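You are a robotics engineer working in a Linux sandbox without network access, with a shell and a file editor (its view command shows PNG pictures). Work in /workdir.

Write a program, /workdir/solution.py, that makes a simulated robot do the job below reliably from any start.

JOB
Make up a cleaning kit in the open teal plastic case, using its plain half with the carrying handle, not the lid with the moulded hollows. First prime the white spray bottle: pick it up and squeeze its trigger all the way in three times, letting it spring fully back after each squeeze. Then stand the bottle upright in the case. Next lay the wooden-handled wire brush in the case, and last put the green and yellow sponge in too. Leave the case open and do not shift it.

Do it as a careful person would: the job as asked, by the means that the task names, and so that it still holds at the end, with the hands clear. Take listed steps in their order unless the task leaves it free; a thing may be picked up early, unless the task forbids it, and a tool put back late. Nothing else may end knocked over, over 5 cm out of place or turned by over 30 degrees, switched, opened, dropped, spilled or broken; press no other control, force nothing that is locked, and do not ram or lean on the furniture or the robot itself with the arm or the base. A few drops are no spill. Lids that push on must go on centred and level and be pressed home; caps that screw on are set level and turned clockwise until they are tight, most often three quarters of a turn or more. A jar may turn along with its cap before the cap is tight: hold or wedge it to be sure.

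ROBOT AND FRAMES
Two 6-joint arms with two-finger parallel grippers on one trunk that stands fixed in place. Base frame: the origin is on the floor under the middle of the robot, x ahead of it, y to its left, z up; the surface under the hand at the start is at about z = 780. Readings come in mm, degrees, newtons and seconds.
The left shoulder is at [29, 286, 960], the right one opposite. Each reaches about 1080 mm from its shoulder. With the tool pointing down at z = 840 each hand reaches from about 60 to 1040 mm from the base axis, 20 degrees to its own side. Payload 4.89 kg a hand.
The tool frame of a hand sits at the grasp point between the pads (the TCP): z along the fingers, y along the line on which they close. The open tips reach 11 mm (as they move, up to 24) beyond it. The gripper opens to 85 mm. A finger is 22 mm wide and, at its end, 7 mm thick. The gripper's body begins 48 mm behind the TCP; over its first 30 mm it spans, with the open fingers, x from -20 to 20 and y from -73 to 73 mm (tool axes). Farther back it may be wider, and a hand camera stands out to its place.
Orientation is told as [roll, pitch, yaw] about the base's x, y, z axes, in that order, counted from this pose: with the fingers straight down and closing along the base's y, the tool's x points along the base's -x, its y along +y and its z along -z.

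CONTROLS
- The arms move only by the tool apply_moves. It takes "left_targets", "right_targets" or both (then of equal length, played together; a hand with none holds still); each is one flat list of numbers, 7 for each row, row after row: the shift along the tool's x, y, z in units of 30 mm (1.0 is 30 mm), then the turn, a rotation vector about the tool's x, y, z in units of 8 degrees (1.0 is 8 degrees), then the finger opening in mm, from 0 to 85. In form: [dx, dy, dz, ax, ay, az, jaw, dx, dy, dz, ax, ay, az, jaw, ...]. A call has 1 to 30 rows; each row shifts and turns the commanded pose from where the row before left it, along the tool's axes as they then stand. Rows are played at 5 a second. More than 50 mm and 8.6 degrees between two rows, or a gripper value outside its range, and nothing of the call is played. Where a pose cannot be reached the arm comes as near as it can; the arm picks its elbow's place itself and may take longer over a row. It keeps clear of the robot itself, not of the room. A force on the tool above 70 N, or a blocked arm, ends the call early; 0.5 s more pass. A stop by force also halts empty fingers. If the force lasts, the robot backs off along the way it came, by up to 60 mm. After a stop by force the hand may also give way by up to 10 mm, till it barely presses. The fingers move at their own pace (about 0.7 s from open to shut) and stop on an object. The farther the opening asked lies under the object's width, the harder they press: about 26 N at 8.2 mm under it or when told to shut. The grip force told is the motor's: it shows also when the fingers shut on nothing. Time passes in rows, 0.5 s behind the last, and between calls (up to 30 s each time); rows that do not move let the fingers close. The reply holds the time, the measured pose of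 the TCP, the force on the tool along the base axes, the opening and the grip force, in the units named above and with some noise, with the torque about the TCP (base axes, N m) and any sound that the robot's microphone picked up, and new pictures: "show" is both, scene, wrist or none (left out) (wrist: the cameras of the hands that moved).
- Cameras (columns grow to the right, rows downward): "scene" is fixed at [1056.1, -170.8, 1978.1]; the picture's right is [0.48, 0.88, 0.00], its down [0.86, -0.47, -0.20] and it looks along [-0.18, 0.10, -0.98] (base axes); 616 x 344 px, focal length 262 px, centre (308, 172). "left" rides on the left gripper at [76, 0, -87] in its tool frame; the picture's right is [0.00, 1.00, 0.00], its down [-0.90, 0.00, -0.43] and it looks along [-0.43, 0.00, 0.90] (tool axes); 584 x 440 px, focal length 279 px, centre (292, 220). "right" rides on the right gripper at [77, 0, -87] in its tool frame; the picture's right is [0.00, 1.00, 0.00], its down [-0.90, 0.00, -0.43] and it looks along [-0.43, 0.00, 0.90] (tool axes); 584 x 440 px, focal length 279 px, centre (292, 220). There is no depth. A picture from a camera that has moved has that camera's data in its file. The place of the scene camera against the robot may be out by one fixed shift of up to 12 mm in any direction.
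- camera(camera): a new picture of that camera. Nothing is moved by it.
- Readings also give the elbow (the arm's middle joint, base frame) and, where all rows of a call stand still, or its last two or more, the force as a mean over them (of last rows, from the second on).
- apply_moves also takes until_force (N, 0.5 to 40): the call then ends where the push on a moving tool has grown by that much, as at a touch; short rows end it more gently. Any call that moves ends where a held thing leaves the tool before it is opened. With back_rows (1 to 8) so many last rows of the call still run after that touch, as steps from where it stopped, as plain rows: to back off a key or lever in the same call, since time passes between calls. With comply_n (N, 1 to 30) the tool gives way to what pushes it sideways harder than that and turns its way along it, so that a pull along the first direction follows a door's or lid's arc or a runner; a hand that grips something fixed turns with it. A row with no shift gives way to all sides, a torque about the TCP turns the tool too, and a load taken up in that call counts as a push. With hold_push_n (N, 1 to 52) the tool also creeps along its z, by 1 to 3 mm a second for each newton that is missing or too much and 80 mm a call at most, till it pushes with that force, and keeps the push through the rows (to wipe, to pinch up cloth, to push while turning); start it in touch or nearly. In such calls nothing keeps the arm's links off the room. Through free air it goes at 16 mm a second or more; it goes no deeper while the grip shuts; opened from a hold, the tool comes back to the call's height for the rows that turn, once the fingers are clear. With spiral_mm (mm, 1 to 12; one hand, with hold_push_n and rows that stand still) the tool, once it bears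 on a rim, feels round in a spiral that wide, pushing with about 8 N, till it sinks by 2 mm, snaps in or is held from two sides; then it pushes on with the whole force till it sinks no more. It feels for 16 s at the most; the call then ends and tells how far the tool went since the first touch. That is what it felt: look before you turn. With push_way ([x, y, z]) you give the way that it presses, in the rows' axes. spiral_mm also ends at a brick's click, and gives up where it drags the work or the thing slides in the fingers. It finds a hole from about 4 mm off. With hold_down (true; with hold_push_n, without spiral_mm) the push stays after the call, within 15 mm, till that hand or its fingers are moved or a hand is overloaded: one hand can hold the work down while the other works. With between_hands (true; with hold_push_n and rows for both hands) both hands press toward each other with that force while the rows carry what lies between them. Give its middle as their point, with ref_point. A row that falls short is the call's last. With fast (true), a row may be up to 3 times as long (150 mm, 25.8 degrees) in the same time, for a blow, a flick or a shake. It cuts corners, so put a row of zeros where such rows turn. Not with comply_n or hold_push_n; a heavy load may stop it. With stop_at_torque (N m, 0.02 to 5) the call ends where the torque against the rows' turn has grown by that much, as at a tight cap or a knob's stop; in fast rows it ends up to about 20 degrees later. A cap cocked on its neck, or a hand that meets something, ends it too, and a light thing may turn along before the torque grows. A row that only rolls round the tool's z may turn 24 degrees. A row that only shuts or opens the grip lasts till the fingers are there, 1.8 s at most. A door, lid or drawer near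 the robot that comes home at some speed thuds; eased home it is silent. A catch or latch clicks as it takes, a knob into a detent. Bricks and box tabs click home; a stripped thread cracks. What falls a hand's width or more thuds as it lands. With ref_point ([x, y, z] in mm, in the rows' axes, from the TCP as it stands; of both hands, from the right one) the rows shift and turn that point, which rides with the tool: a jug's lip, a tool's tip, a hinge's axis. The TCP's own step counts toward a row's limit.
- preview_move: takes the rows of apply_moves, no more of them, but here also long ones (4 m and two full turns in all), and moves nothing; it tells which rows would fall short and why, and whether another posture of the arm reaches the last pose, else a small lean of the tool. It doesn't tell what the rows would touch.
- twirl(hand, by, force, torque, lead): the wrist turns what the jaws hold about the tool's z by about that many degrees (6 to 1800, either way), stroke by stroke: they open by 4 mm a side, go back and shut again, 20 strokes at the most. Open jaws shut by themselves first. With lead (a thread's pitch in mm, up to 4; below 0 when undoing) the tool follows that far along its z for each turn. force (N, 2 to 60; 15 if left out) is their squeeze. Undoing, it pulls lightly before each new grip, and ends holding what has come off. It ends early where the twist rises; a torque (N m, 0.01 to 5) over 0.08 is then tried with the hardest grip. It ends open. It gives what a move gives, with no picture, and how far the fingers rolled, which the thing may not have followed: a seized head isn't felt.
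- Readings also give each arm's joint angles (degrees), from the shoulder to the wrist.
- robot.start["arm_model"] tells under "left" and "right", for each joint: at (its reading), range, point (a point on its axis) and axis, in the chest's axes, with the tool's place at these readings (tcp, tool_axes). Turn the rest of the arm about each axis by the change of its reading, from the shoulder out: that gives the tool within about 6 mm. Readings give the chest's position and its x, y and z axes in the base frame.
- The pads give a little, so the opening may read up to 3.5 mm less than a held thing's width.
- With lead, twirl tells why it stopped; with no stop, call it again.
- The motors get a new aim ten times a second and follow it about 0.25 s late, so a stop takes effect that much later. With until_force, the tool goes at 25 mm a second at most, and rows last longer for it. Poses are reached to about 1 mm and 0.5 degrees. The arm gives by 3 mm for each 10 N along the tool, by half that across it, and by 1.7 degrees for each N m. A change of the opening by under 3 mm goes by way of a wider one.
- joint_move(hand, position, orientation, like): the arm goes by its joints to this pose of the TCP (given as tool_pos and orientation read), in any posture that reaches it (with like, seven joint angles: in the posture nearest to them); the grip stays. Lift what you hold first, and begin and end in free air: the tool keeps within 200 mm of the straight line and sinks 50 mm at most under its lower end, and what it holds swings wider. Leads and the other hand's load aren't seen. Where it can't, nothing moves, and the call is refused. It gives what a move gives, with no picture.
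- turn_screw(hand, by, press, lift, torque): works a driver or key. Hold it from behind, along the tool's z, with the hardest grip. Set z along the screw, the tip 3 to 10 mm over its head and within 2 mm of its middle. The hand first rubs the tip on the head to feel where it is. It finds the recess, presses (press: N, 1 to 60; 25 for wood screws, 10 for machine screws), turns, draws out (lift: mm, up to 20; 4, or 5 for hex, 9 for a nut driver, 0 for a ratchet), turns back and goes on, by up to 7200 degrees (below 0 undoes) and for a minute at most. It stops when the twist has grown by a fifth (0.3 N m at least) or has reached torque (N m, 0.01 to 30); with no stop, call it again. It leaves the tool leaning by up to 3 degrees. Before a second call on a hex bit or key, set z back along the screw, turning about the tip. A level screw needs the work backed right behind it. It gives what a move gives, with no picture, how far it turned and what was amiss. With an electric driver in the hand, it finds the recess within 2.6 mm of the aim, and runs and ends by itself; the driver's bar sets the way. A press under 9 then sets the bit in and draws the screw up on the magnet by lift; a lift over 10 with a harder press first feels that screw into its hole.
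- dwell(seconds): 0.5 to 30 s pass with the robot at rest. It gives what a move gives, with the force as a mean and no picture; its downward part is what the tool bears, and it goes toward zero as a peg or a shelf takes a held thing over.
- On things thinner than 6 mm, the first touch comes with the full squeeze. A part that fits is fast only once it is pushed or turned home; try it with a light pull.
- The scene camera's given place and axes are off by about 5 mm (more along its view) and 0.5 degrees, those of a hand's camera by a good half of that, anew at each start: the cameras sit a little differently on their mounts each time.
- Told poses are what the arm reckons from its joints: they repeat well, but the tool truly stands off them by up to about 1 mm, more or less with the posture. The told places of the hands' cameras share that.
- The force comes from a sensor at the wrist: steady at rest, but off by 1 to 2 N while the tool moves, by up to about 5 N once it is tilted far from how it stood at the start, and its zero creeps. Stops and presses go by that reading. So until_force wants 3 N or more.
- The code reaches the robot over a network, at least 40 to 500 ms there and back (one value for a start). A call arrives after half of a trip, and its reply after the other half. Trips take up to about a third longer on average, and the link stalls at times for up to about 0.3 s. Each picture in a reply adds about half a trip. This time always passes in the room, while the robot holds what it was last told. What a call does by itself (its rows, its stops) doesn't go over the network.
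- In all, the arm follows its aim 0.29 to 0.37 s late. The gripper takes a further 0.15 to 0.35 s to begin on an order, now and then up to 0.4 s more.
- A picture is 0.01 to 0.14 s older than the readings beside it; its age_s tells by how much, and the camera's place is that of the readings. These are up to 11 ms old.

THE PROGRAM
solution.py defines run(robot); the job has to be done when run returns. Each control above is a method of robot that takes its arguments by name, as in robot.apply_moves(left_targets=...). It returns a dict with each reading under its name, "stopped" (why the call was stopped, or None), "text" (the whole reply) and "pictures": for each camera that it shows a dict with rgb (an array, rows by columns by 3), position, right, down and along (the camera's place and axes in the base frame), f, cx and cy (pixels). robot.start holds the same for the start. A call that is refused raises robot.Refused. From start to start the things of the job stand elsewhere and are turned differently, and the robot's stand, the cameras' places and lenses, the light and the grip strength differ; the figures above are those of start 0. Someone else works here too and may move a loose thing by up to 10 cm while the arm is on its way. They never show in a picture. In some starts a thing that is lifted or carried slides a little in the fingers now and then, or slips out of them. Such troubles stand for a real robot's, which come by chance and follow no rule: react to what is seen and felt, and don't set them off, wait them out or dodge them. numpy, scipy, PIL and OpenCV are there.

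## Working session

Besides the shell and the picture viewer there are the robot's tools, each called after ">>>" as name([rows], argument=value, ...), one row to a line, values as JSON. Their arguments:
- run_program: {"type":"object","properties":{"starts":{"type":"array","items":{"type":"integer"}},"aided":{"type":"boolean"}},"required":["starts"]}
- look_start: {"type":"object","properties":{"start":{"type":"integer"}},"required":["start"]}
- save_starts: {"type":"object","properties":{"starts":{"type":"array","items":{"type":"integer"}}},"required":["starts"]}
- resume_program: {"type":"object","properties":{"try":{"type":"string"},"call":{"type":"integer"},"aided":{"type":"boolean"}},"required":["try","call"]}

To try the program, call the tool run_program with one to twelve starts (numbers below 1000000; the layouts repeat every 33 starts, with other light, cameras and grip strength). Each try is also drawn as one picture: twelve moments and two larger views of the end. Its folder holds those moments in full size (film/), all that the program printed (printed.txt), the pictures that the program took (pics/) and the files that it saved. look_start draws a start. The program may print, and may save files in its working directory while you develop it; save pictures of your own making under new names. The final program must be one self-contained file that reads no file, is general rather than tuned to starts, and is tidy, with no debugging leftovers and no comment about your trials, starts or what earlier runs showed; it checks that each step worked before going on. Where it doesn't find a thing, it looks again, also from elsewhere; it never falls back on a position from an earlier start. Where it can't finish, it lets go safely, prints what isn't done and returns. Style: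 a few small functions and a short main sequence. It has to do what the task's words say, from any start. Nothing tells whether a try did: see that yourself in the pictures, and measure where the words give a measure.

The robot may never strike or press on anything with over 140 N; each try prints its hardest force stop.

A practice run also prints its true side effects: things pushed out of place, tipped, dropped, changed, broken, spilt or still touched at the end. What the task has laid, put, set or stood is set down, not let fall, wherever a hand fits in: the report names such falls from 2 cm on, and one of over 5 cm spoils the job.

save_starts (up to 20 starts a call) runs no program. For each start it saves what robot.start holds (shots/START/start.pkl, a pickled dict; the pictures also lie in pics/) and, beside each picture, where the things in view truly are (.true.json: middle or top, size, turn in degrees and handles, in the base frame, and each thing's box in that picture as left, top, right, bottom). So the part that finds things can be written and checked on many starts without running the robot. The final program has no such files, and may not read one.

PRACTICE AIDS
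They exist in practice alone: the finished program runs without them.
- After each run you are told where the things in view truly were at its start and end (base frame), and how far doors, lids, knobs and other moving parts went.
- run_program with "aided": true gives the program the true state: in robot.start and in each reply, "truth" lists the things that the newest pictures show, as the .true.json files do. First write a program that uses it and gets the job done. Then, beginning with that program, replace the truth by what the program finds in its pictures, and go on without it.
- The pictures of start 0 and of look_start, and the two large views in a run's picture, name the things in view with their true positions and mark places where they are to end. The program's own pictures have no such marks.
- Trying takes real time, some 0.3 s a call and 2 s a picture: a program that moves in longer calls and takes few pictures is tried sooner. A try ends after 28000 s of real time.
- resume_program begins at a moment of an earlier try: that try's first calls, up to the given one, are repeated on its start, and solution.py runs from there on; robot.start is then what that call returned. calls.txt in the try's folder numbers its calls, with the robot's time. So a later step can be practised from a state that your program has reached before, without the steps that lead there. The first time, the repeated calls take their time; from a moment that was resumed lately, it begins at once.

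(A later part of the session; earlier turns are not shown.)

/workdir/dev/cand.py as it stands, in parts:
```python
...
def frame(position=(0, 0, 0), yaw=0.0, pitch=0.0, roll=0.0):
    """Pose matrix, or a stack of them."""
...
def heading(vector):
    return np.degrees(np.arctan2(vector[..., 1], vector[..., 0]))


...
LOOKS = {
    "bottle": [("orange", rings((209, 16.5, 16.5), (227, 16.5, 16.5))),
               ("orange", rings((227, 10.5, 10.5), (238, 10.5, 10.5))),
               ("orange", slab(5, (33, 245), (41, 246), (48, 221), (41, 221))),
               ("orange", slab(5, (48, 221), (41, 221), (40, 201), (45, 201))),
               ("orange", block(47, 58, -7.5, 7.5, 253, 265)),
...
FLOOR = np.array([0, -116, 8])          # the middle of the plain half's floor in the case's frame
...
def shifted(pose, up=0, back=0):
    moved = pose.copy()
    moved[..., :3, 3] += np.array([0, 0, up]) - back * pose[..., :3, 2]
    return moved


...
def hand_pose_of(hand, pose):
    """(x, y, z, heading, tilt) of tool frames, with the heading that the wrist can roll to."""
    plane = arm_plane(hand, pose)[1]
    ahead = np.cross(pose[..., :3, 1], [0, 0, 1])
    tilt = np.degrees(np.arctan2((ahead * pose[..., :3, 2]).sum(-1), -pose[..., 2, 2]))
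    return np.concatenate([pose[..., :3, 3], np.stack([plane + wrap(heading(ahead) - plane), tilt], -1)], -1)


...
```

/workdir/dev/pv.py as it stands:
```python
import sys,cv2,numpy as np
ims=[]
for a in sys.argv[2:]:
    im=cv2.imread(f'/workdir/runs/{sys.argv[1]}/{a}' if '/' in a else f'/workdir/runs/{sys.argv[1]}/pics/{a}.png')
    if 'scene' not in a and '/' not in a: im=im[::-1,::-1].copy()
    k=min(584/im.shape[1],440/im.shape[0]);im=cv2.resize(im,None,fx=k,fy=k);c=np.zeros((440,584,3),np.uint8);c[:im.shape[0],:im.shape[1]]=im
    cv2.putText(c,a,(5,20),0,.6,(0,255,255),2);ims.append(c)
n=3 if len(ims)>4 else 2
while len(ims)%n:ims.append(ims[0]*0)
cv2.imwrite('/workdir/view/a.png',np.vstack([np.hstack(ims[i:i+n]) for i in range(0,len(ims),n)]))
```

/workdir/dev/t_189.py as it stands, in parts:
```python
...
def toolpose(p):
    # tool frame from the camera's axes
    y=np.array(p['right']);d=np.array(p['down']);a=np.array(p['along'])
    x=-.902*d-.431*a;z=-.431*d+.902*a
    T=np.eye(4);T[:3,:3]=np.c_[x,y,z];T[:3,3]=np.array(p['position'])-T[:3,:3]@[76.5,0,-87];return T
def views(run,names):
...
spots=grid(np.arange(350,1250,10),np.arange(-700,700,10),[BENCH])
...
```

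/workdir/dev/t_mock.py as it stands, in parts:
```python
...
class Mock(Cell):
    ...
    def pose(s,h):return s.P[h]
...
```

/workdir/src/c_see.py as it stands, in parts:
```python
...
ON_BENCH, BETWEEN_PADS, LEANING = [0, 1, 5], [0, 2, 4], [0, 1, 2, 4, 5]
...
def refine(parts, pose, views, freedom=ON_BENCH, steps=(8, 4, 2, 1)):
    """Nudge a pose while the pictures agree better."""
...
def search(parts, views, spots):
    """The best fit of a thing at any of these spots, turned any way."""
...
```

View /workdir/runs/043_start202/film.png

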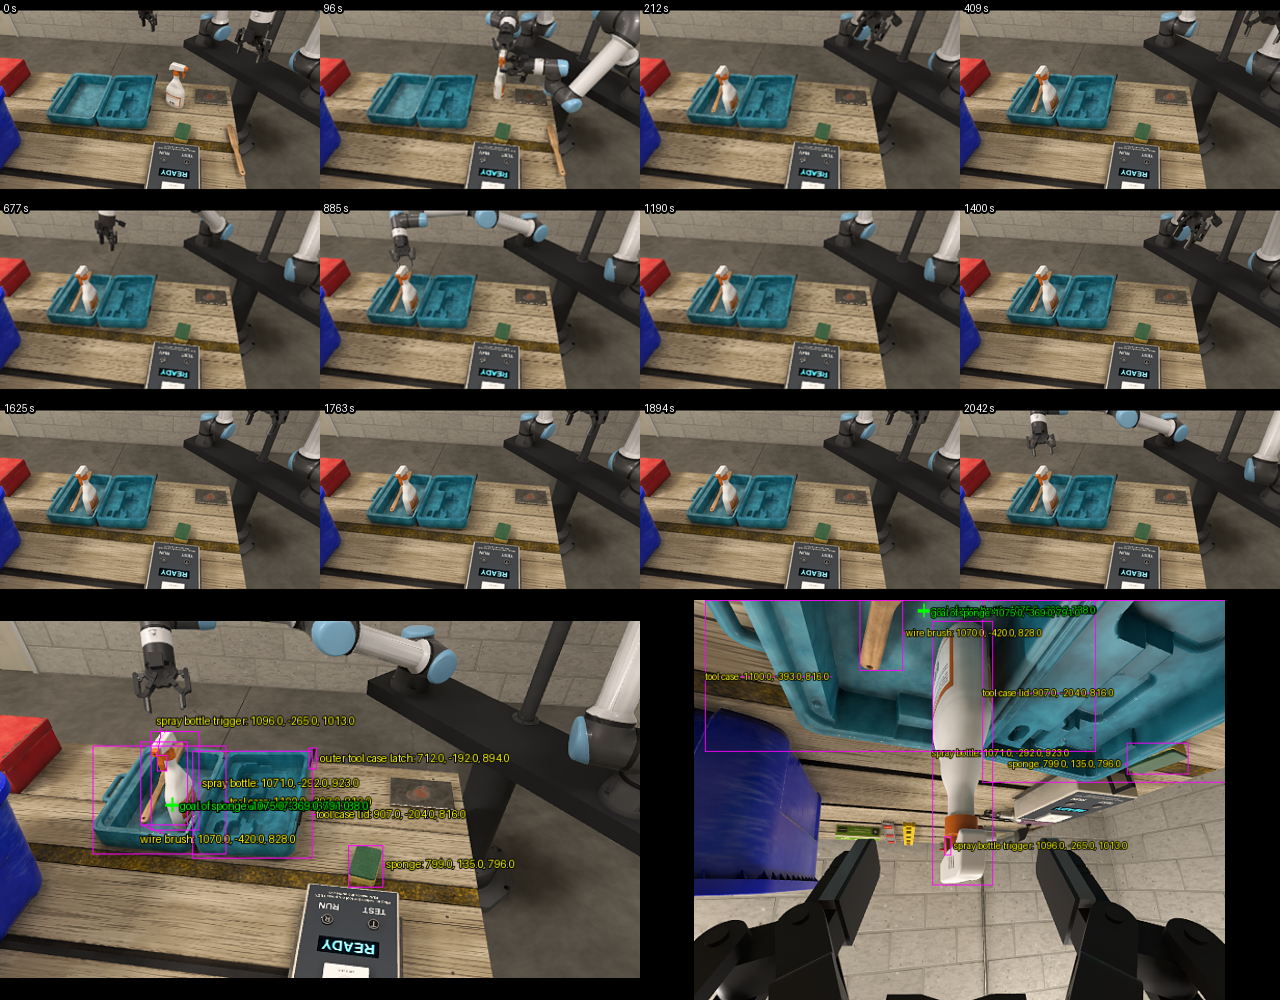

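View /workdir/runs/043_start206/film.png

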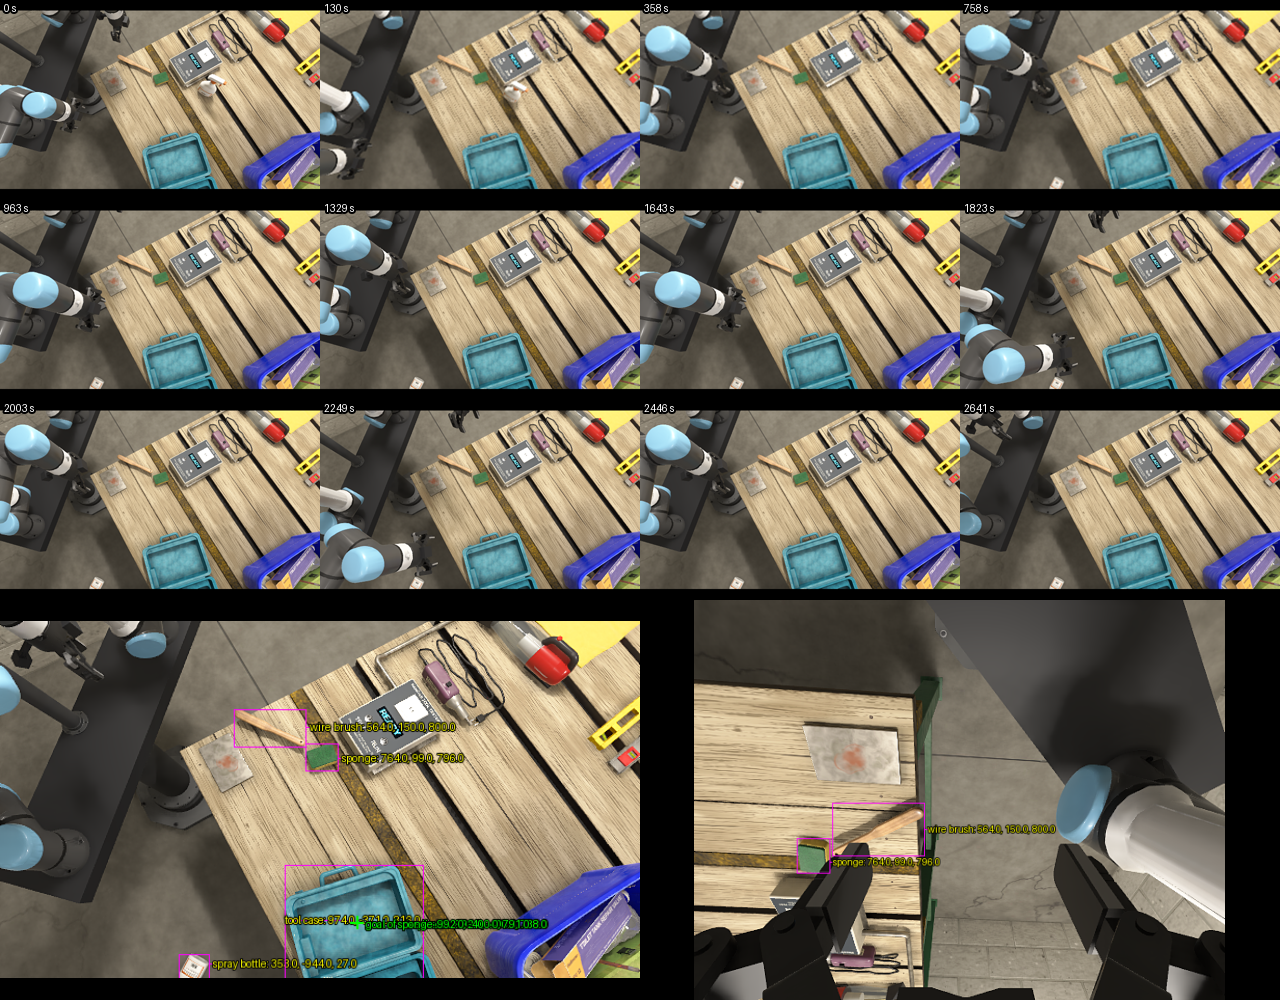

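```bash
cd /workdir; cp solution.py dev/sol_043.py; cp -r src dev/src_043; for s in 202 206; do ls runs/043_start$s/pics | grep png | head -70 | tr '\n' ' '; echo; head -130 runs/043_start$s/calls.txt | sed 's/apply_moves/m/; s/ s / /' | tr '\n' ';'; echo; done; cat src/d_plan.py
```

```text
000_left.png 000_right.png 000_scene.png 004_left.png 005_right.png 006_scene.png 008_right.png 013_right.png 024_left.png 035_left.png 046_left.png 057_left.png 068_right.png 073_right.png 079_right.png 094_right.png 099_right.png 102_left.png 103_right.png 105_scene.png 107_right.png 110_right.png 113_right.png 117_left.png 118_right.png 119_scene.png 122_right.png 124_right.png 129_right.png 141_left.png 142_right.png 143_scene.png 145_right.png 148_right.png 150_right.png 154_left.png 155_right.png 156_scene.png 159_right.png 161_right.png 165_right.png 171_left.png 172_right.png 173_scene.png 175_right.png 178_right.png 180_right.png 184_left.png 185_right.png 186_scene.png 189_right.png 191_right.png 196_right.png 207_left.png 208_right.png 209_scene.png 211_right.png 214_right.png 216_right.png 220_left.png 221_right.png 222_scene.png 225_right.png 227_right.png 231_right.png 237_left.png 238_right.png 239_scene.png 241_right.png 244_right.png 
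1 4.4 m;2 7.3 m;3 7.3 camera;4 7.5 camera;5 7.7 camera;6 12.0 m;7 12.1 camera;8 21.6 m;9 28.2 m;10 28.2 camera;11 29.5 m;12 34.4 m;13 36.1 m;14 37.5 m;15 50.8 m;16 52.2 m;17 58.0 m;18 58.1 camera;19 59.4 m;20 65.2 m;21 66.5 m;22 68.0 m;23 68.9 m;24 70.4 m;25 71.3 m;26 73.4 m;27 73.5 camera;28 74.9 m;29 80.8 m;30 82.3 m;31 83.8 m;32 84.7 m;33 86.2 m;34 87.0 m;35 89.1 m;36 89.2 camera;37 90.5 m;38 96.4 m;39 97.8 m;40 100.2 m;41 101.1 m;42 103.5 m;43 104.4 m;44 106.5 m;45 106.5 camera;46 107.8 m;47 113.6 m;48 123.1 m;49 124.2 m;50 129.3 m;51 130.6 m;52 132.7 m;53 132.7 camera;54 140.1 m;55 142.5 m;56 144.0 m;57 144.1 camera;58 148.7 m;59 156.1 m;60 157.7 m;61 157.8 camera;62 159.0 m;63 163.8 m;64 165.3 m;65 166.8 m;66 178.6 m;67 185.1 m;68 186.2 m;69 190.0 m;70 191.4 m;71 192.9 m;72 194.5 m;73 194.6 camera;74 201.7 m;75 203.8 m;76 205.3 m;77 205.3 camera;78 208.3 m;79 212.2 m;80 212.2 camera;81 212.4 camera;82 212.7 camera;83 216.9 m;84 216.9 camera;85 221.3 m;86 223.6 m;87 223.7 camera;88 226.8 m;89 226.8 camera;90 244.3 m;91 246.4 m;92 246.5 camera;93 246.7 camera;94 246.9 camera;95 249.4 m;96 254.3 m;97 254.4 camera;98 256.4 m;99 256.6 camera;100 287.7 m;101 294.6 m;102 295.6 m;103 295.7 camera;104 297.1 m;105 302.5 m;106 304.2 m;107 305.5 m;108 307.8 m;109 310.9 m;110 317.7 m;111 320.2 m;112 322.1 m;113 322.1 camera;114 322.3 camera;115 322.5 camera;116 327.4 m;117 327.5 camera;118 331.0 m;119 333.2 m;120 333.2 camera;121 336.3 m;122 336.3 camera;123 352.8 m;124 356.8 m;125 356.8 camera;126 357.0 camera;127 357.2 camera;128 361.2 m;129 364.2 m;130 364.2 camera;
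000_left.png 000_right.png 000_scene.png 004_left.png 005_right.png 006_scene.png 009_right.png 013_left.png 014_right.png 015_scene.png 019_left.png 037_left.png 038_right.png 039_scene.png 042_right.png 046_right.png 048_right.png 052_left.png 067_left.png 068_right.png 069_scene.png 071_right.png 075_left.png 077_left.png 081_left.png 095_left.png 101_right.png 118_left.png 119_right.png 120_scene.png 122_right.png 125_right.png 128_right.png 132_left.png 133_right.png 134_scene.png 137_right.png 139_right.png 143_left.png 144_right.png 145_scene.png 148_right.png 150_right.png 156_left.png 157_right.png 158_scene.png 160_right.png 163_right.png 165_right.png 169_left.png 170_right.png 171_scene.png 174_right.png 176_right.png 180_left.png 181_right.png 182_scene.png 185_right.png 187_right.png 193_left.png 194_right.png 195_scene.png 197_right.png 200_right.png 202_right.png 206_left.png 207_right.png 208_scene.png 211_right.png 213_right.png 
1 4.7 m;2 7.5 m;3 7.9 camera;4 8.5 camera;5 9.0 camera;6 14.4 m;7 14.7 camera;8 21.5 m;9 24.2 m;10 24.5 camera;11 25.0 camera;12 25.6 camera;13 40.6 m;14 44.8 m;15 45.1 camera;16 47.0 m;17 52.1 m;18 54.4 m;19 56.4 m;20 59.8 m;21 61.5 dwell;22 63.3 m;23 66.0 m;24 71.6 m;25 73.7 m;26 77.5 m;27 77.9 camera;28 78.4 camera;29 78.9 camera;30 84.7 m;31 85.2 camera;32 88.1 m;33 91.2 m;34 91.5 camera;35 95.0 m;36 95.3 camera;37 130.5 m;38 136.9 m;39 137.2 camera;40 138.9 m;41 144.1 m;42 146.3 m;43 148.2 m;44 150.0 dwell;45 151.6 m;46 154.2 m;47 158.6 m;48 160.6 m;49 164.1 m;50 164.4 camera;51 165.1 camera;52 165.7 camera;53 171.1 m;54 171.4 camera;55 176.3 m;56 180.3 m;57 180.6 camera;58 184.2 m;59 184.5 camera;60 212.0 m;61 214.9 m;62 215.2 camera;63 217.2 m;64 222.3 m;65 224.6 m;66 226.5 m;67 229.9 m;68 231.3 m;69 233.2 m;70 236.3 m;71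 237.9 m;72 239.7 m;73 241.9 m;74 242.2 camera;75 248.4 m;76 250.2 m;77 257.7 m;78 260.9 m;79 261.2 camera;80 263.0 m;81 268.2 m;82 270.2 m;83 272.1 m;84 284.2 m;85 291.3 m;86 298.1 m;87 299.9 dwell;88 301.5 m;89 304.1 m;90 310.4 m;91 312.6 m;92 316.9 m;93 317.2 camera;94 317.7 camera;95 318.3 camera;96 323.1 m;97 323.3 camera;98 328.0 m;99 331.6 m;100 331.9 camera;101 335.6 m;102 335.9 camera;103 357.9 m;104 360.4 m;105 360.7 camera;106 361.2 camera;107 361.7 camera;108 364.4 m;109 367.2 m;110 367.5 camera;111 369.9 m;112 370.3 camera;113 392.0 m;114 395.4 m;115 395.7 camera;116 396.3 camera;117 396.8 camera;118 400.4 m;119 403.4 m;120 403.7 camera;121 408.2 m;122 408.5 camera;123 439.8 m;124 442.4 m;125 447.3 m;126 451.6 m;127 451.8 camera;128 452.3 camera;129 452.8 camera;130 457.3 m;
# ---------------------------------------------------------------- reach and clearance

# Boxes (x0, x1, y0, y1, z0, z1) that the arms and what they carry have to keep off.
SOLIDS = {
    "bottle": [(-54, 54, -30, 30, 0, 150), (-44, 58, -18, 18, 150, 271)],
    "fallen bottle": [(0, 150, -54, 54, 0, 60), (150, 271, -58, 58, 10, 47)],
    "brush": [(-135, 135, -16, 16, 0, 40)],
    "sponge": [(-48, 48, -33, 33, 0, 32)],
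    "tester": [(-152, 152, -102, 102, 0, 76)],
    "obstacle": [(-50, 50, -50, 50, 0, 60)],
    "case": [(-180, -155, -250, 0, 0, 72), (155, 180, -250, 0, 0, 72), (-180, 180, -250, -230, 0, 72),
             (-180, 180, -250, -212, 0, 60), (-60, 60, -290, -250, 0, 62), (132, 180, -128, 0, 0, 58),
             (-180, 180, -22, 20, 0, 73), (-180, 180, 20, 255, 0, 94),
             (-160, -100, 240, 283, 0, 135), (100, 160, 240, 283, 0, 135)],
}
FLOOR = np.array([0, -116, 8])          # the middle of the plain half's floor in the case's frame
HOVER = 90.0                            # the hand comes down on things from this far above
LIFT = 50.0                             # things are carried this high over the bare bench
ROOMY = 20.0                            # more room than this counts no better
TIGHT = 4.0                             # less room than this is avoided
LAST_RESORT = -10.0                     # the boxes and balls are generous, so this may still fit


def tool(hand_pose):
    """Tool frame for (x, y, z, heading, tilt)."""
    hand_pose = np.asarray(hand_pose, float)
    return frame(hand_pose[..., :3], hand_pose[..., 3], -hand_pose[..., 4]) * [-1, 1, -1, 1]


def shifted(pose, up=0, back=0):
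    moved = pose.copy()
    moved[..., :3, 3] += np.array([0, 0, up]) - back * pose[..., :3, 2]
    return moved


def shoulder(hand):
    return np.array([60, 420 * SIDE[hand], 960.0])


def arm_plane(hand, pose):
    """The wrist's place, and the heading of the upright plane in which the arm bends."""
    wrist = pose[..., :3, 3] - 242 * pose[..., :3, 2]
    span = wrist - shoulder(hand)
    swing = np.arcsin(134 / np.maximum(np.hypot(span[..., 0], span[..., 1]), 134))
    return wrist, heading(span) + SIDE[hand] * np.degrees(swing)


def hand_pose_of(hand, pose):
    """(x, y, z, heading, tilt) of tool frames, with the heading that the wrist can roll to."""
    plane = arm_plane(hand, pose)[1]
    ahead = np.cross(pose[..., :3, 1], [0, 0, 1])
    tilt = np.degrees(np.arctan2((ahead * pose[..., :3, 2]).sum(-1), -pose[..., 2, 2]))
    return np.concatenate([pose[..., :3, 3], np.stack([plane + wrap(heading(ahead) - plane), tilt], -1)], -1)


def winding(starts, goals):
    """A price, in mm of room, for turning the right hand far between two tool frames."""
    return ((hand_pose_of("right", goals) - hand_pose_of("right", starts))[..., 3] / 100) ** 2


def moved_balls(pose, balls):
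    centres = apply(pose, balls[:, :3])
    return np.concatenate([centres, np.broadcast_to(balls[:, 3:], centres.shape[:-1] + (1,))], -1)


def hand_balls(jaw):
    """Balls (x, y, z, radius) that cover the camera, the gripper's body and its fingers."""
    half, out = jaw / 2, 13 * (1 - (jaw / 85) ** 2)
    finger = [(x, half + 6, z + out, 8) for x in (-5, 5) for z in (3, -10, -23)]
    finger += [(x, half + 20, out - 45, 12) for x in (-4, 4)] + [(0, half / 2 + 41, -58, 12), (0, 56, -76, 14)]
    body = [(80, 0, -100, 24), (0, 0, -122, 44), (-42, 0, -100, 24), (0, 0, -80, 32), (0, 0, -180, 44)]
    return np.array(body + finger + [(x, -y, z, r) for x, y, z, r in finger], float)


def thing_balls(name):
    """Balls that fill out a loose thing."""
    centres = np.vstack([grid(np.linspace(x0 + 13, x1 - 13, (x1 - x0) // 20), [y0 + 13, y1 - 13],
                              np.linspace(z0 + 13, z1 - 13, 1 + (z1 - z0) // 50))
                         for x0, x1, y0, y1, z0, z1 in SOLIDS[name]])
    return np.insert(centres, 3, 13, axis=1)


def arm_balls(hand, pose, jaw):
    """Balls that cover the arm at these tool frames, and its margin to its own limits and the bench."""
    wrist, plane = arm_plane(hand, pose)
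    out, left = np.moveaxis(frame(yaw=plane)[..., :3, :2], -1, 0)
    link = np.cross(pose[..., :3, 2], left)
    link /= np.linalg.norm(link, axis=-1, keepdims=True)
    bend = wrist - 100 * link + 134 * SIDE[hand] * left
    span = bend - shoulder(hand)
    stretch = np.linalg.norm(span, axis=-1, keepdims=True)
    along = (stretch ** 2 + 425 ** 2 - 392 ** 2) / (2 * stretch)
    rise = np.sqrt(np.maximum(425 ** 2 - along ** 2, 0))
    elbow = shoulder(hand) + (along * span + rise * np.cross(span, left)) / stretch
    links = [wrist, wrist - 100 * link] + [bend + share * (elbow - bend) for share in (0, .2, .4, .6, .8, 1)]
    links = np.insert(np.stack(links, -2), 3, 62, axis=-1)
    balls = np.concatenate([moved_balls(pose, hand_balls(jaw)), links], -2)
    roll = np.degrees(np.arccos(np.clip(-(pose[..., :3, 0] * link).sum(-1), -1, 1)))
    splay = np.degrees(np.arcsin(np.abs((pose[..., :3, 2] * left).sum(-1))))
    own_gap = (np.linalg.norm(balls[..., :2, :3] - bend[..., None, :], axis=-1) - balls[..., :2, 3]).min(-1) - 60
    height = np.where(balls[..., 3] > 20, balls[..., 2] - balls[..., 3] - BENCH - 15, ROOMY).min(-1)
    limits = [816 - stretch[..., 0], stretch[..., 0] - 300, 4 * (174 - roll), 4 * (71 - splay), own_gap, height]
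    return balls, np.min(limits, 0)


def box_gap(points, low, high):
    beyond = np.maximum(low - points, points - high)
    return np.linalg.norm(np.maximum(beyond, 0), axis=-1) + np.minimum(beyond.max(-1), 0)


def clearance(balls, things):
    """The least gap between each set of balls and the things."""
    gap = np.full(balls.shape[:-1], ROOMY)
    for name, pose in things.items():
        boxes = np.array(SOLIDS[name], float)
        local = (balls[..., :3] - pose[:3, 3]) @ pose[:3, :3]
        margin = balls[..., 3:] + ROOMY
        near = ((local > boxes[:, ::2].min(0) - margin) & (local < boxes[:, 1::2].max(0) + margin)).all(-1)
        gaps = np.min([box_gap(local[near], box[::2], box[1::2]) for box in boxes], 0) - balls[..., 3][near]
        gap[near] = np.minimum(gap[near], gaps)
    return gap.min(-1)


def room(hand, poses, jaw, things):
    """The margin that the arm has to everything at each of these tool frames."""
    balls, margin = arm_balls(hand, poses, jaw)
    near = margin > LAST_RESORT
    margin[near] = np.minimum(margin[near], clearance(balls[near], things))
    return margin


# ---------------------------------------------------------------- planning

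def grasps(height, tilts, ahead):
    """Tool frames in a thing's frame: closing across it, the camera on either side."""
    return tool([(x, 0, height, turn, tilt * (-1 if turn else 1))
                 for tilt in tilts for x in ahead(tilt) for turn in (0, 180)])


GRASPS = {"bottle": grasps(255, range(-70, 71, 10), lambda tilt: [max(-3, -tilt / 4)]),
          "fallen bottle": np.vstack([grasps(33, range(-30, 21, 10), lambda tilt: [208 + tilt / 10]),
                                      grasps(33, range(-40, 21, 10), lambda tilt: [192 - tilt / 10])]),
          "brush": grasps(33, range(-40, 41, 10), lambda tilt: [20 - tilt / 10, -55 - tilt / 10]),
          "sponge": grasps(25, range(-40, 41, 10), lambda tilt: [-tilt / 5])}
# Finger openings: on the way to a thing, to grip it, the least and most it then reads, to let it go.
Jaws = namedtuple("Jaws", "take grip least most release")
JAWS = {"bottle": Jaws(70, 10, 19, 29, 60), "fallen bottle": Jaws(52, 10, 22, 42, 50),
        "brush": Jaws(54, 3, 10, 42, 44), "sponge": Jaws(85, 50, 46, 60, 74)}
SKEWS = {"bottle": (0, -10, 10, -20, 20, -30, 30, -40, 40), "brush": (0,), "sponge": (0,)}
SAG = {"bottle": 40, "brush": 40, "sponge": 28}     # how much lower a thing may hang once it has slid in the fingers
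ORDER = ("bottle", "brush", "sponge")


def awkwardness(holds, failed):
    """A price, in mm of room, for holding a thing off its middle, with a leaning hand, or as failed before."""
    price = np.abs(holds[:, 0, 3]) / 15 + holds[:, 2, 2] + 1
    for hold in failed:
        price += 15 * (holds[:, :3, 0] @ hold[:3, 0] > .9) + 8 * (np.abs(holds[:, 0, 3] - hold[0, 3]) < 30)
    return price


def without(things, name):
    return {other: pose for other, pose in things.items() if other != name}


def working_room(hand, name, places, holds, things, jaw):
    """Margin for coming straight down to a thing at each place (rows) with each hold (columns)."""
    poses, others = places[:, None] @ holds, without(things, name)
    margin = room(hand, poses, jaw, others)
    for up in (HOVER, HOVER / 2):
        near = margin > LAST_RESORT
        margin[near] = np.minimum(margin[near], room(hand, shifted(poses[near], up), jaw, others))
    return margin


def berths(name, holds, things):
    """Places along either side of the case's floor, and the right arm's margin for each with each hold."""
    if name == "brush":
        spots = grid(range(-12, 13, 6), np.r_[-61:-26:6, 25:44:6], [0, -4, 4, -8, 8, 180, 176, 184, 172, 188])
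    else:
        spots = grid(np.r_[-110:-29:10, 30:111:10], np.r_[-56:-25:10, 23:59:7], range(0, 360, 15))
    places = things["case"] @ frame(FLOOR + np.insert(spots[:, :2], 2, 0, axis=1), spots[:, 2])
    own = clearance(moved_balls(places, thing_balls(name)), without(things, name))
    places, own = places[own > 0], own[own > 0]
    return places, np.minimum(working_room("right", name, places, holds, things, JAWS[name].release), own[:, None])


def plan_berths(names, holds, things):
    """Places for the first of these things, with margins that allow for those that follow it."""
    places, margin = berths(names[0], holds, things)
    chosen = np.argsort(-np.minimum(margin.max(1, initial=-99), 14) + 3 * CHANCE.random(len(margin)))[:300]
    places, margin = places[chosen], margin[chosen]
    stages, outlook = [(names[0], places)], np.full(len(places), ROOMY)
    for name, count in zip(names[1:], (150, 400) if len(names) > 2 else (1500,)):
        spots, fits = berths(name, GRASPS[name], without(things, names[0]))
        if not (len(places) and len(spots)):
            return places[:0], margin[:0]
        chosen = np.argsort(-np.minimum(fits, 14).ravel() + 6 * CHANCE.random(fits.size))[:count]
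        spot, hold = np.unravel_index(chosen, fits.shape)
        balls = np.concatenate([arm_balls("right", spots[spot] @ GRASPS[name][hold], JAWS[name].release)[0],
                                moved_balls(spots[spot], thing_balls(name))], 1)
        outlook = np.minimum(outlook[..., None], fits[spot, hold])
        for axis, (earlier, poses) in enumerate(stages):
            gaps = np.array([clearance(balls, {earlier: pose}) for pose in poses])
            outlook = np.minimum(outlook, np.expand_dims(gaps, tuple(k for k in range(len(stages)) if k != axis)))
        stages.append((name, spots[spot]))
    outlook = outlook.max(tuple(range(1, outlook.ndim)), initial=-99)
    return places, np.minimum(margin, outlook[:, None] + 3)
```

```bash
cd /workdir; python3 dev/pv.py 043_start202 073_right 079_right 094_right 099_right 110_right 113_right 129_right 165_right 196_right; cp view/a.png view/b.png; python3 dev/pv.py 043_start206 069_scene 081_left 095_left 101_right 120_scene 119_right;  cat runs/043_start206/pics/101_right.json; echo; cat runs/043_start202/pics/094_right.json
```

```text
{"position": [768.5, -28.7, 1235.3], "right": [-0.3214, -0.9469, -0.0054], "down": [-0.7771, 0.2669, -0.5699], "along": [0.5412, -0.179, -0.8217], "f": 279.2, "cx": 292.0, "cy": 220.0, "age_s": 0.117}
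{"position": [1076.5, -416.0, 1025.7], "right": [0.6764, -0.7365, 0.0008], "down": [-0.7124, -0.6546, -0.2531], "along": [0.1869, 0.1706, -0.9675], "f": 279.2, "cx": 292.0, "cy": 220.0, "age_s": 0.124}
```

View /workdir/view/b.png

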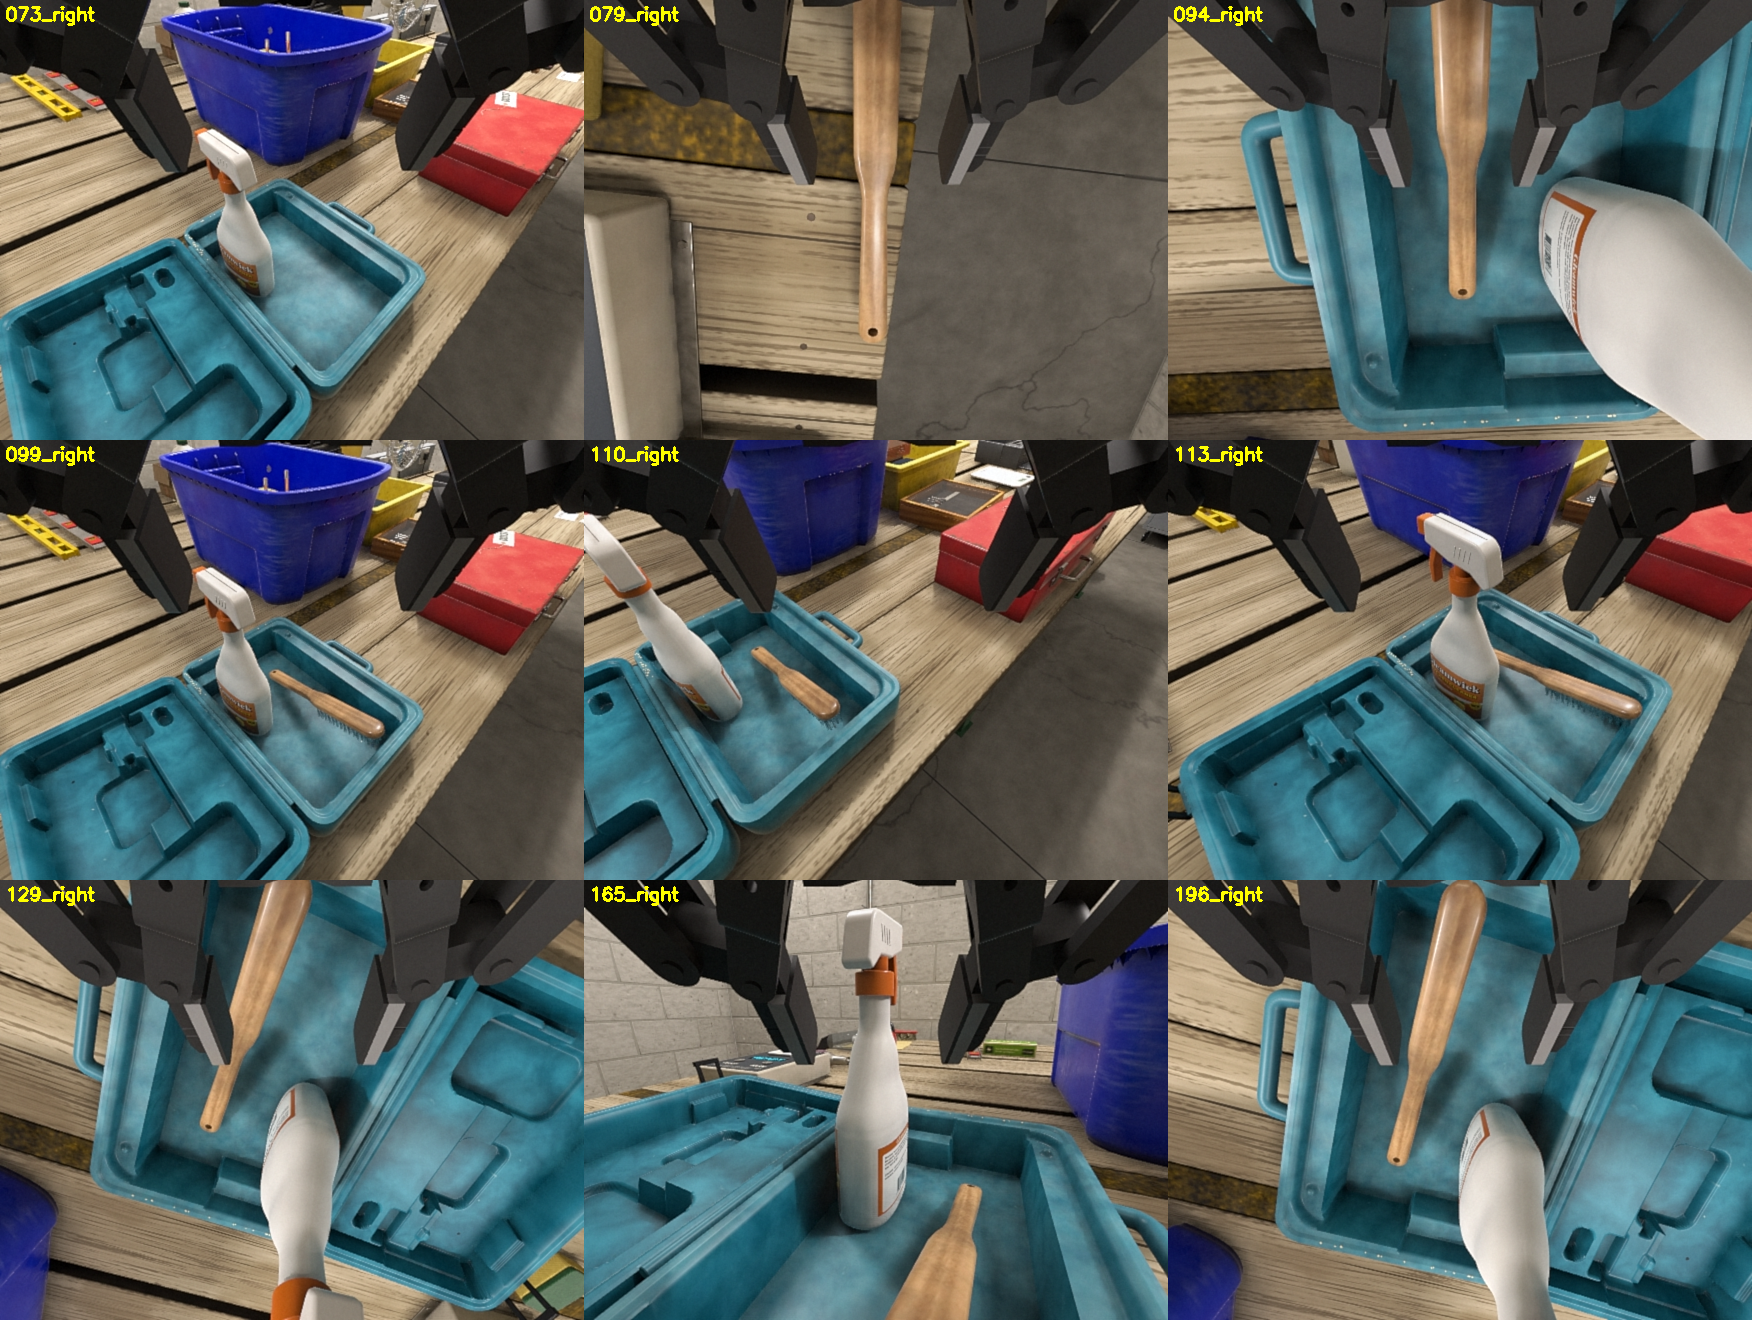

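View /workdir/view/a.png

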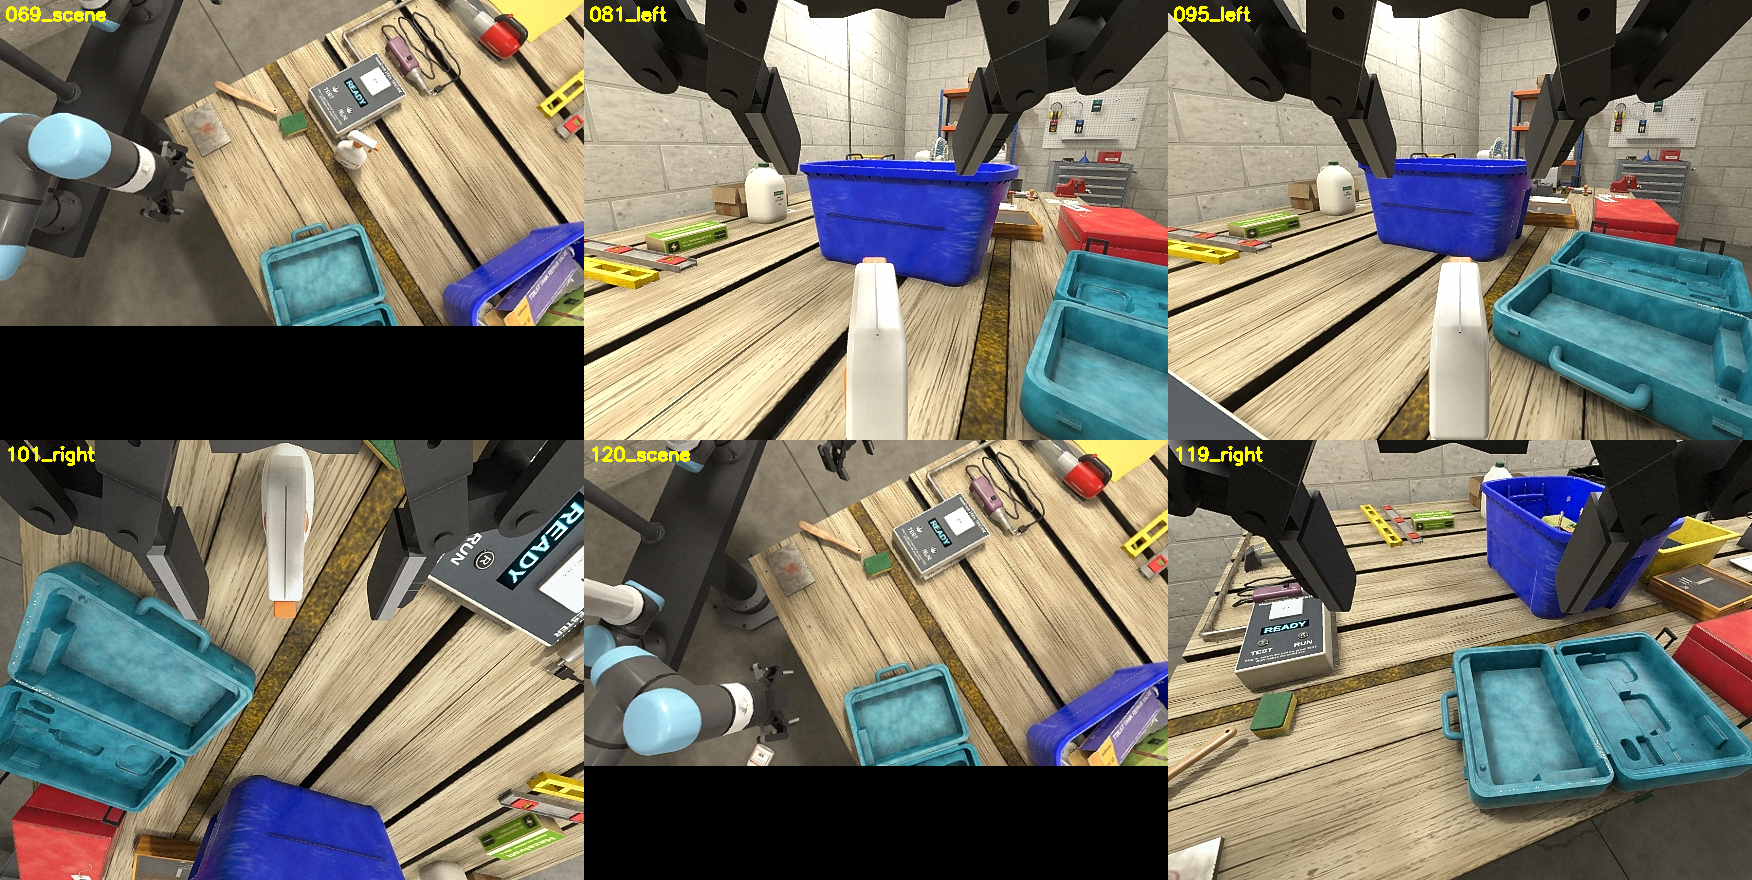

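```bash
cd /workdir/dev; cat t_mock.py | head -90; cat > t_202.py <<'E'
from t_189 import *
np.set_printoptions(suppress=True,precision=1)
run='043_start202'
def unit(a):return np.array([np.cos(np.radians(a)),np.sin(np.radians(a)),0])
C=frame(np.array([1100,-393,816.])+151*unit(46+90)-[0,0,36],46);Ci=np.linalg.inv(C)
names=['004_left','005_right','006_scene','008_right','068_right','073_right','079_right','094_right','099_right','107_right','110_right','113_right','122_right','124_right','129_right','165_right','196_right']
vs=dict(zip(names,views(run,names)))
def show(P):
    L=Ci@P;return f'{L[:3,3]-FLOOR} yaw {heading(L[:3,0]):.1f} pitch {-np.degrees(np.arcsin(L[2,0])):.1f}'
for n in('008_right','073_right','099_right','094_right','129_right'):
    f=refine(LOOKS['case'],C,[vs[n]]);print(n,'case err',(Ci@f.pose)[:3,3],heading((Ci@f.pose)[:3,0]).round(1),round(f.evidence/f.area,2))
B=frame((1070,-420,808),-143)
print('true end',show(B))
for ns in(['094_right'],['099_right'],['094_right','099_right','110_right','113_right'],['110_right','113_right'],['129_right','110_right','113_right'],['165_right','196_right']):
    for fr,b in((ON_BENCH,shifted(B,-20)),(LEANING,B)):
        f=refine(LOOKS['brush'],b,[vs[n] for n in ns],fr);print(ns,len(fr),show(f.pose),round(f.evidence/f.area,2),f.area)
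for n in('079_right','094_right','129_right','165_right','196_right'):
    T=toolpose(vs[n].pic);print(n,(Ci@T)[:3,3]-FLOOR,hand_pose_of('right',T))
f=search(LOOKS['brush'],[vs['079_right']],spots[np.linalg.norm(spots-[675,350,780],axis=1)<200]);f=refine(f.parts,f.pose,[vs['079_right']]);print(f.pose[:3,3],heading(f.pose[:3,0]),f.evidence/f.area,(np.linalg.inv(f.pose)@toolpose(vs['079_right'].pic))[:3,3])
E
python3 t_202.py
```

```text
# whole job without physics: planning only
import json,os
V=os.environ.get('V')
exec(open('/workdir/dev/t_fall.py').read().split("if __name__")[0])
def layout(s):
    T={}
    for c in('left','right','scene'):T.update(_tposes(json.load(open(f'/workdir/shots/{s}/pics/000_{c}.true.json'))['things']))
    th={n:p[0] for n,p in T.items()};th['tester']=frame(th['sponge'][:3,3]+[200,164,0],45);return th
class Mock(Cell):
    def __init__(s,n,jit=0):
        st=pickle.load(open(f'/workdir/shots/{n}/start.pkl','rb'));s.readings=dict(st);s.P={h:Cell.pose(s,h) for h in SIDE}
        s.jaw={h:85. for h in SIDE};s.things=layout(n);s.loads={};s.failed_holds={n:[] for n in ORDER};s.looks=dict(LOOKS);s.lookouts=cycle(LOOKOUTS);s.packed,s.berths,s.dropped,s.squeezes=[],{},set(),0
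        s.overview=[View(p) for p in st['pictures'].values()];s.log=[];s.rows=0
    def pose(s,h):return s.P[h]
    def width(s,h):return max(s.jaw[h],{'bottle':24,'brush':22,'sponge':52}[s.loads[h][0]]) if h in s.loads else s.jaw[h]
    def look(s,c):return None
    def play(s,h,poses,jaws,**k):
        s.jaw[h]=np.broadcast_to(jaws,len(poses))[-1];s.P[h]=poses[-1];s.rows+=len(poses);return True
    def feel(s,h,goal,slack):
        s.P[h]=shifted(goal,15) if slack==22 else goal;return 0
    def travel(s,h,goal,jaw=None):
        t=time.time();f=s.follow
        def rec(hand,poses,j=None):
            M=s.way_room(h,poses,min(s.width(h),jaw or 85));e=M[[0,-1]].min();far=np.linalg.norm(poses[:,None,:3,3]-poses[[0,-1],:3,3],axis=2).min(1)>110;m=M[far].min(initial=20)
            top=poses[:,2,3].max()-poses[[0,-1],2,3].min()
            if m<8 or time.time()-t>2 or (h in s.loads and top>130):s.log.append(f"{h[0]}{s.loads[h][0][:2] if h in s.loads else ''}:m{m:.0f}/e{e:.0f},up{top:.0f},{time.time()-t:.0f}s")
            if V and h in s.loads:print(s.loads[h][0],hand_pose_of(h,poses[[0,len(poses)//4,len(poses)//2,3*len(poses)//4,-1]]).round().astype(int).tolist(),round(m))
            f(hand,poses,j)
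        s.follow=rec
        try:Cell.travel(s,h,goal,jaw)
        finally:del s.follow
def measure(*a):pass
def straighten(*a):pass
def squeeze(c):c.squeezes+=1
def inspect_case(c):
    middle = apply(c.things["case"], [FLOOR])[0];bearing = heading(middle - shoulder("right"));away = frame(yaw=bearing)[:2, 0]
    poses = tool([(*(middle[:2] - gap * away), 1170, bearing, gap / 10) for gap in range(80, 481, 40)])
    c.travel("right", poses[np.argmax(room("right", poses, 85, c.things) >= ROOMY)], 85)
def survey(c):
    lookout = dict(zip(SIDE, next(c.lookouts)))
    for hand in sorted(SIDE, key=lambda hand: SIDE[hand] * c.pose(hand)[1, 3]):c.travel(hand, tool(lookout[hand]), 85)
    inspect_case(c)
def take_hold(cell, hand, name, hold, skew=0):
    cell.park(OTHER[hand]);cell.travel(hand, shifted(cell.things[name] @ frame(yaw=skew) @ hold, HOVER), JAWS[name].take)
    cell.P[hand]=cell.things[name] @ frame(yaw=skew) @ hold;cell.jaw[hand]=JAWS[name].grip
    cell.log.append(f'{hand[0].upper()}{name[:2]}'+(f'~{skew}' if skew else '')+f"({room(hand,cell.P[hand][None],JAWS[name].take,without(cell.things,name))[0]:.0f})")
_sd=set_down
def set_down(cell,hand,place):
    name,hold=cell.loads[hand];cell.log.append(f"v({min(room(hand,(place@hold)[None],JAWS[name].release,cell.things)[0],clearance(moved_balls(place,thing_balls(name)),cell.things)):.0f})");_sd(cell,hand,place)
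def make(n):
    c=Mock(n%33)
    if n>=33:
        rng=np.random.default_rng(n)
        for name in ORDER:
            for _ in range(50):
                a=rng.uniform(0,360);P=frame(rng.uniform(30,100)*frame(yaw=a)[:3,0])@c.things[name]@frame(yaw=rng.uniform(-30,30))
                on=np.max([v.sample('wood',apply(P,[[0,0,0],[30,30,0],[-30,-30,0]])) for v in c.overview],0).max()>0
                if on and clearance(moved_balls(P,thing_balls(name)),without(c.things,name))>8:c.things[name]=P;break
    return c
def sim(c,tag):
    t=time.time()
    for k in range(4):
        try:
            if k:let_go(c)
            pack(c);r='ok';break
        except Trouble as e:r='FAIL';c.log.append('!'+str(e)[:22])
    print(tag,r,f'{time.time()-t:.0f}s',*c.log,flush=True)
if __name__=='__main__':
    for n in map(int,sys.argv[1:]):sim(make(n),n)
008_right case err [ 0.8 -5.   0. ] 0.4 0.96
073_right case err [ 0.9 -5.   0. ] 0.4 0.89
099_right case err [ 0.8 -5.   0. ] 0.6 0.85
094_right case err [ 2.1 -2.   0. ] -0.2 0.36
129_right case err [ 2.9 -1.   0. ] 0.2 0.56
true end [-40.3 -32.2  20. ] yaw 171.0 pitch -0.0
['094_right'] 3 [-48.3 -32.8   0. ] yaw 177.0 pitch -0.0 0.93 10708.0
['094_right'] 5 [-39.1 -34.3  17.2] yaw 177.0 pitch -20.2 0.94 12117.0
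['099_right'] 3 [-11.4 -47.    0. ] yaw -169.3 pitch -0.0 0.5 2512.0
['099_right'] 5 [-14.4 -56.9 -17.2] yaw -174.8 pitch -9.4 0.61 2291.0
['094_right', '099_right', '110_right', '113_right'] 3 [-19.4 -36.1   0. ] yaw 177.9 pitch -0.0 0.42 20949.0
['094_right', '099_right', '110_right', '113_right'] 5 [-39.4 -34.5  21.4] yaw 176.9 pitch -21.4 0.73 21349.0
['110_right', '113_right'] 3 [-29.9 -52.    0. ] yaw -164.5 pitch -0.0 0.22 6637.0
['110_right', '113_right'] 5 [-42.9 -38.2  17.3] yaw 174.7 pitch -24.3 0.51 6036.0
['129_right', '110_right', '113_right'] 3 [-37.3 -36.6   0. ] yaw 179.2 pitch -0.0 0.41 14752.0
['129_right', '110_right', '113_right'] 5 [-38.9 -33.5  20.1] yaw 176.9 pitch -21.9 0.69 15288.0
['165_right', '196_right'] 3 [-43.3 -33.6   0. ] yaw 178.3 pitch -0.0 0.86 13984.0
['165_right', '196_right'] 5 [-62.7 -31.5  35.1] yaw 177.4 pitch -9.4 0.81 17398.0
079_right [220.  785.6 106.7] [ 662.5  335.3  894.7 -128.3  -40. ]
094_right [-32.7 -35.2 114.2] [1077.4 -416.6  902.2 -137.4  -40.2]
129_right [-79.1  -1.1 188.6] [1020.7 -426.3  976.6 -112.3  -48.5]
165_right [-79.    4.6 193.7] [1016.7 -422.3  981.7   67.6   46. ]
196_right [-72.2 -10.9 177.2] [1032.5 -428.2  965.2 -118.4  -41.4]
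[681.5 358.6 780. ] -129.1416362619763 0.9705989857222215 [ 30.    0.  114.7]
```

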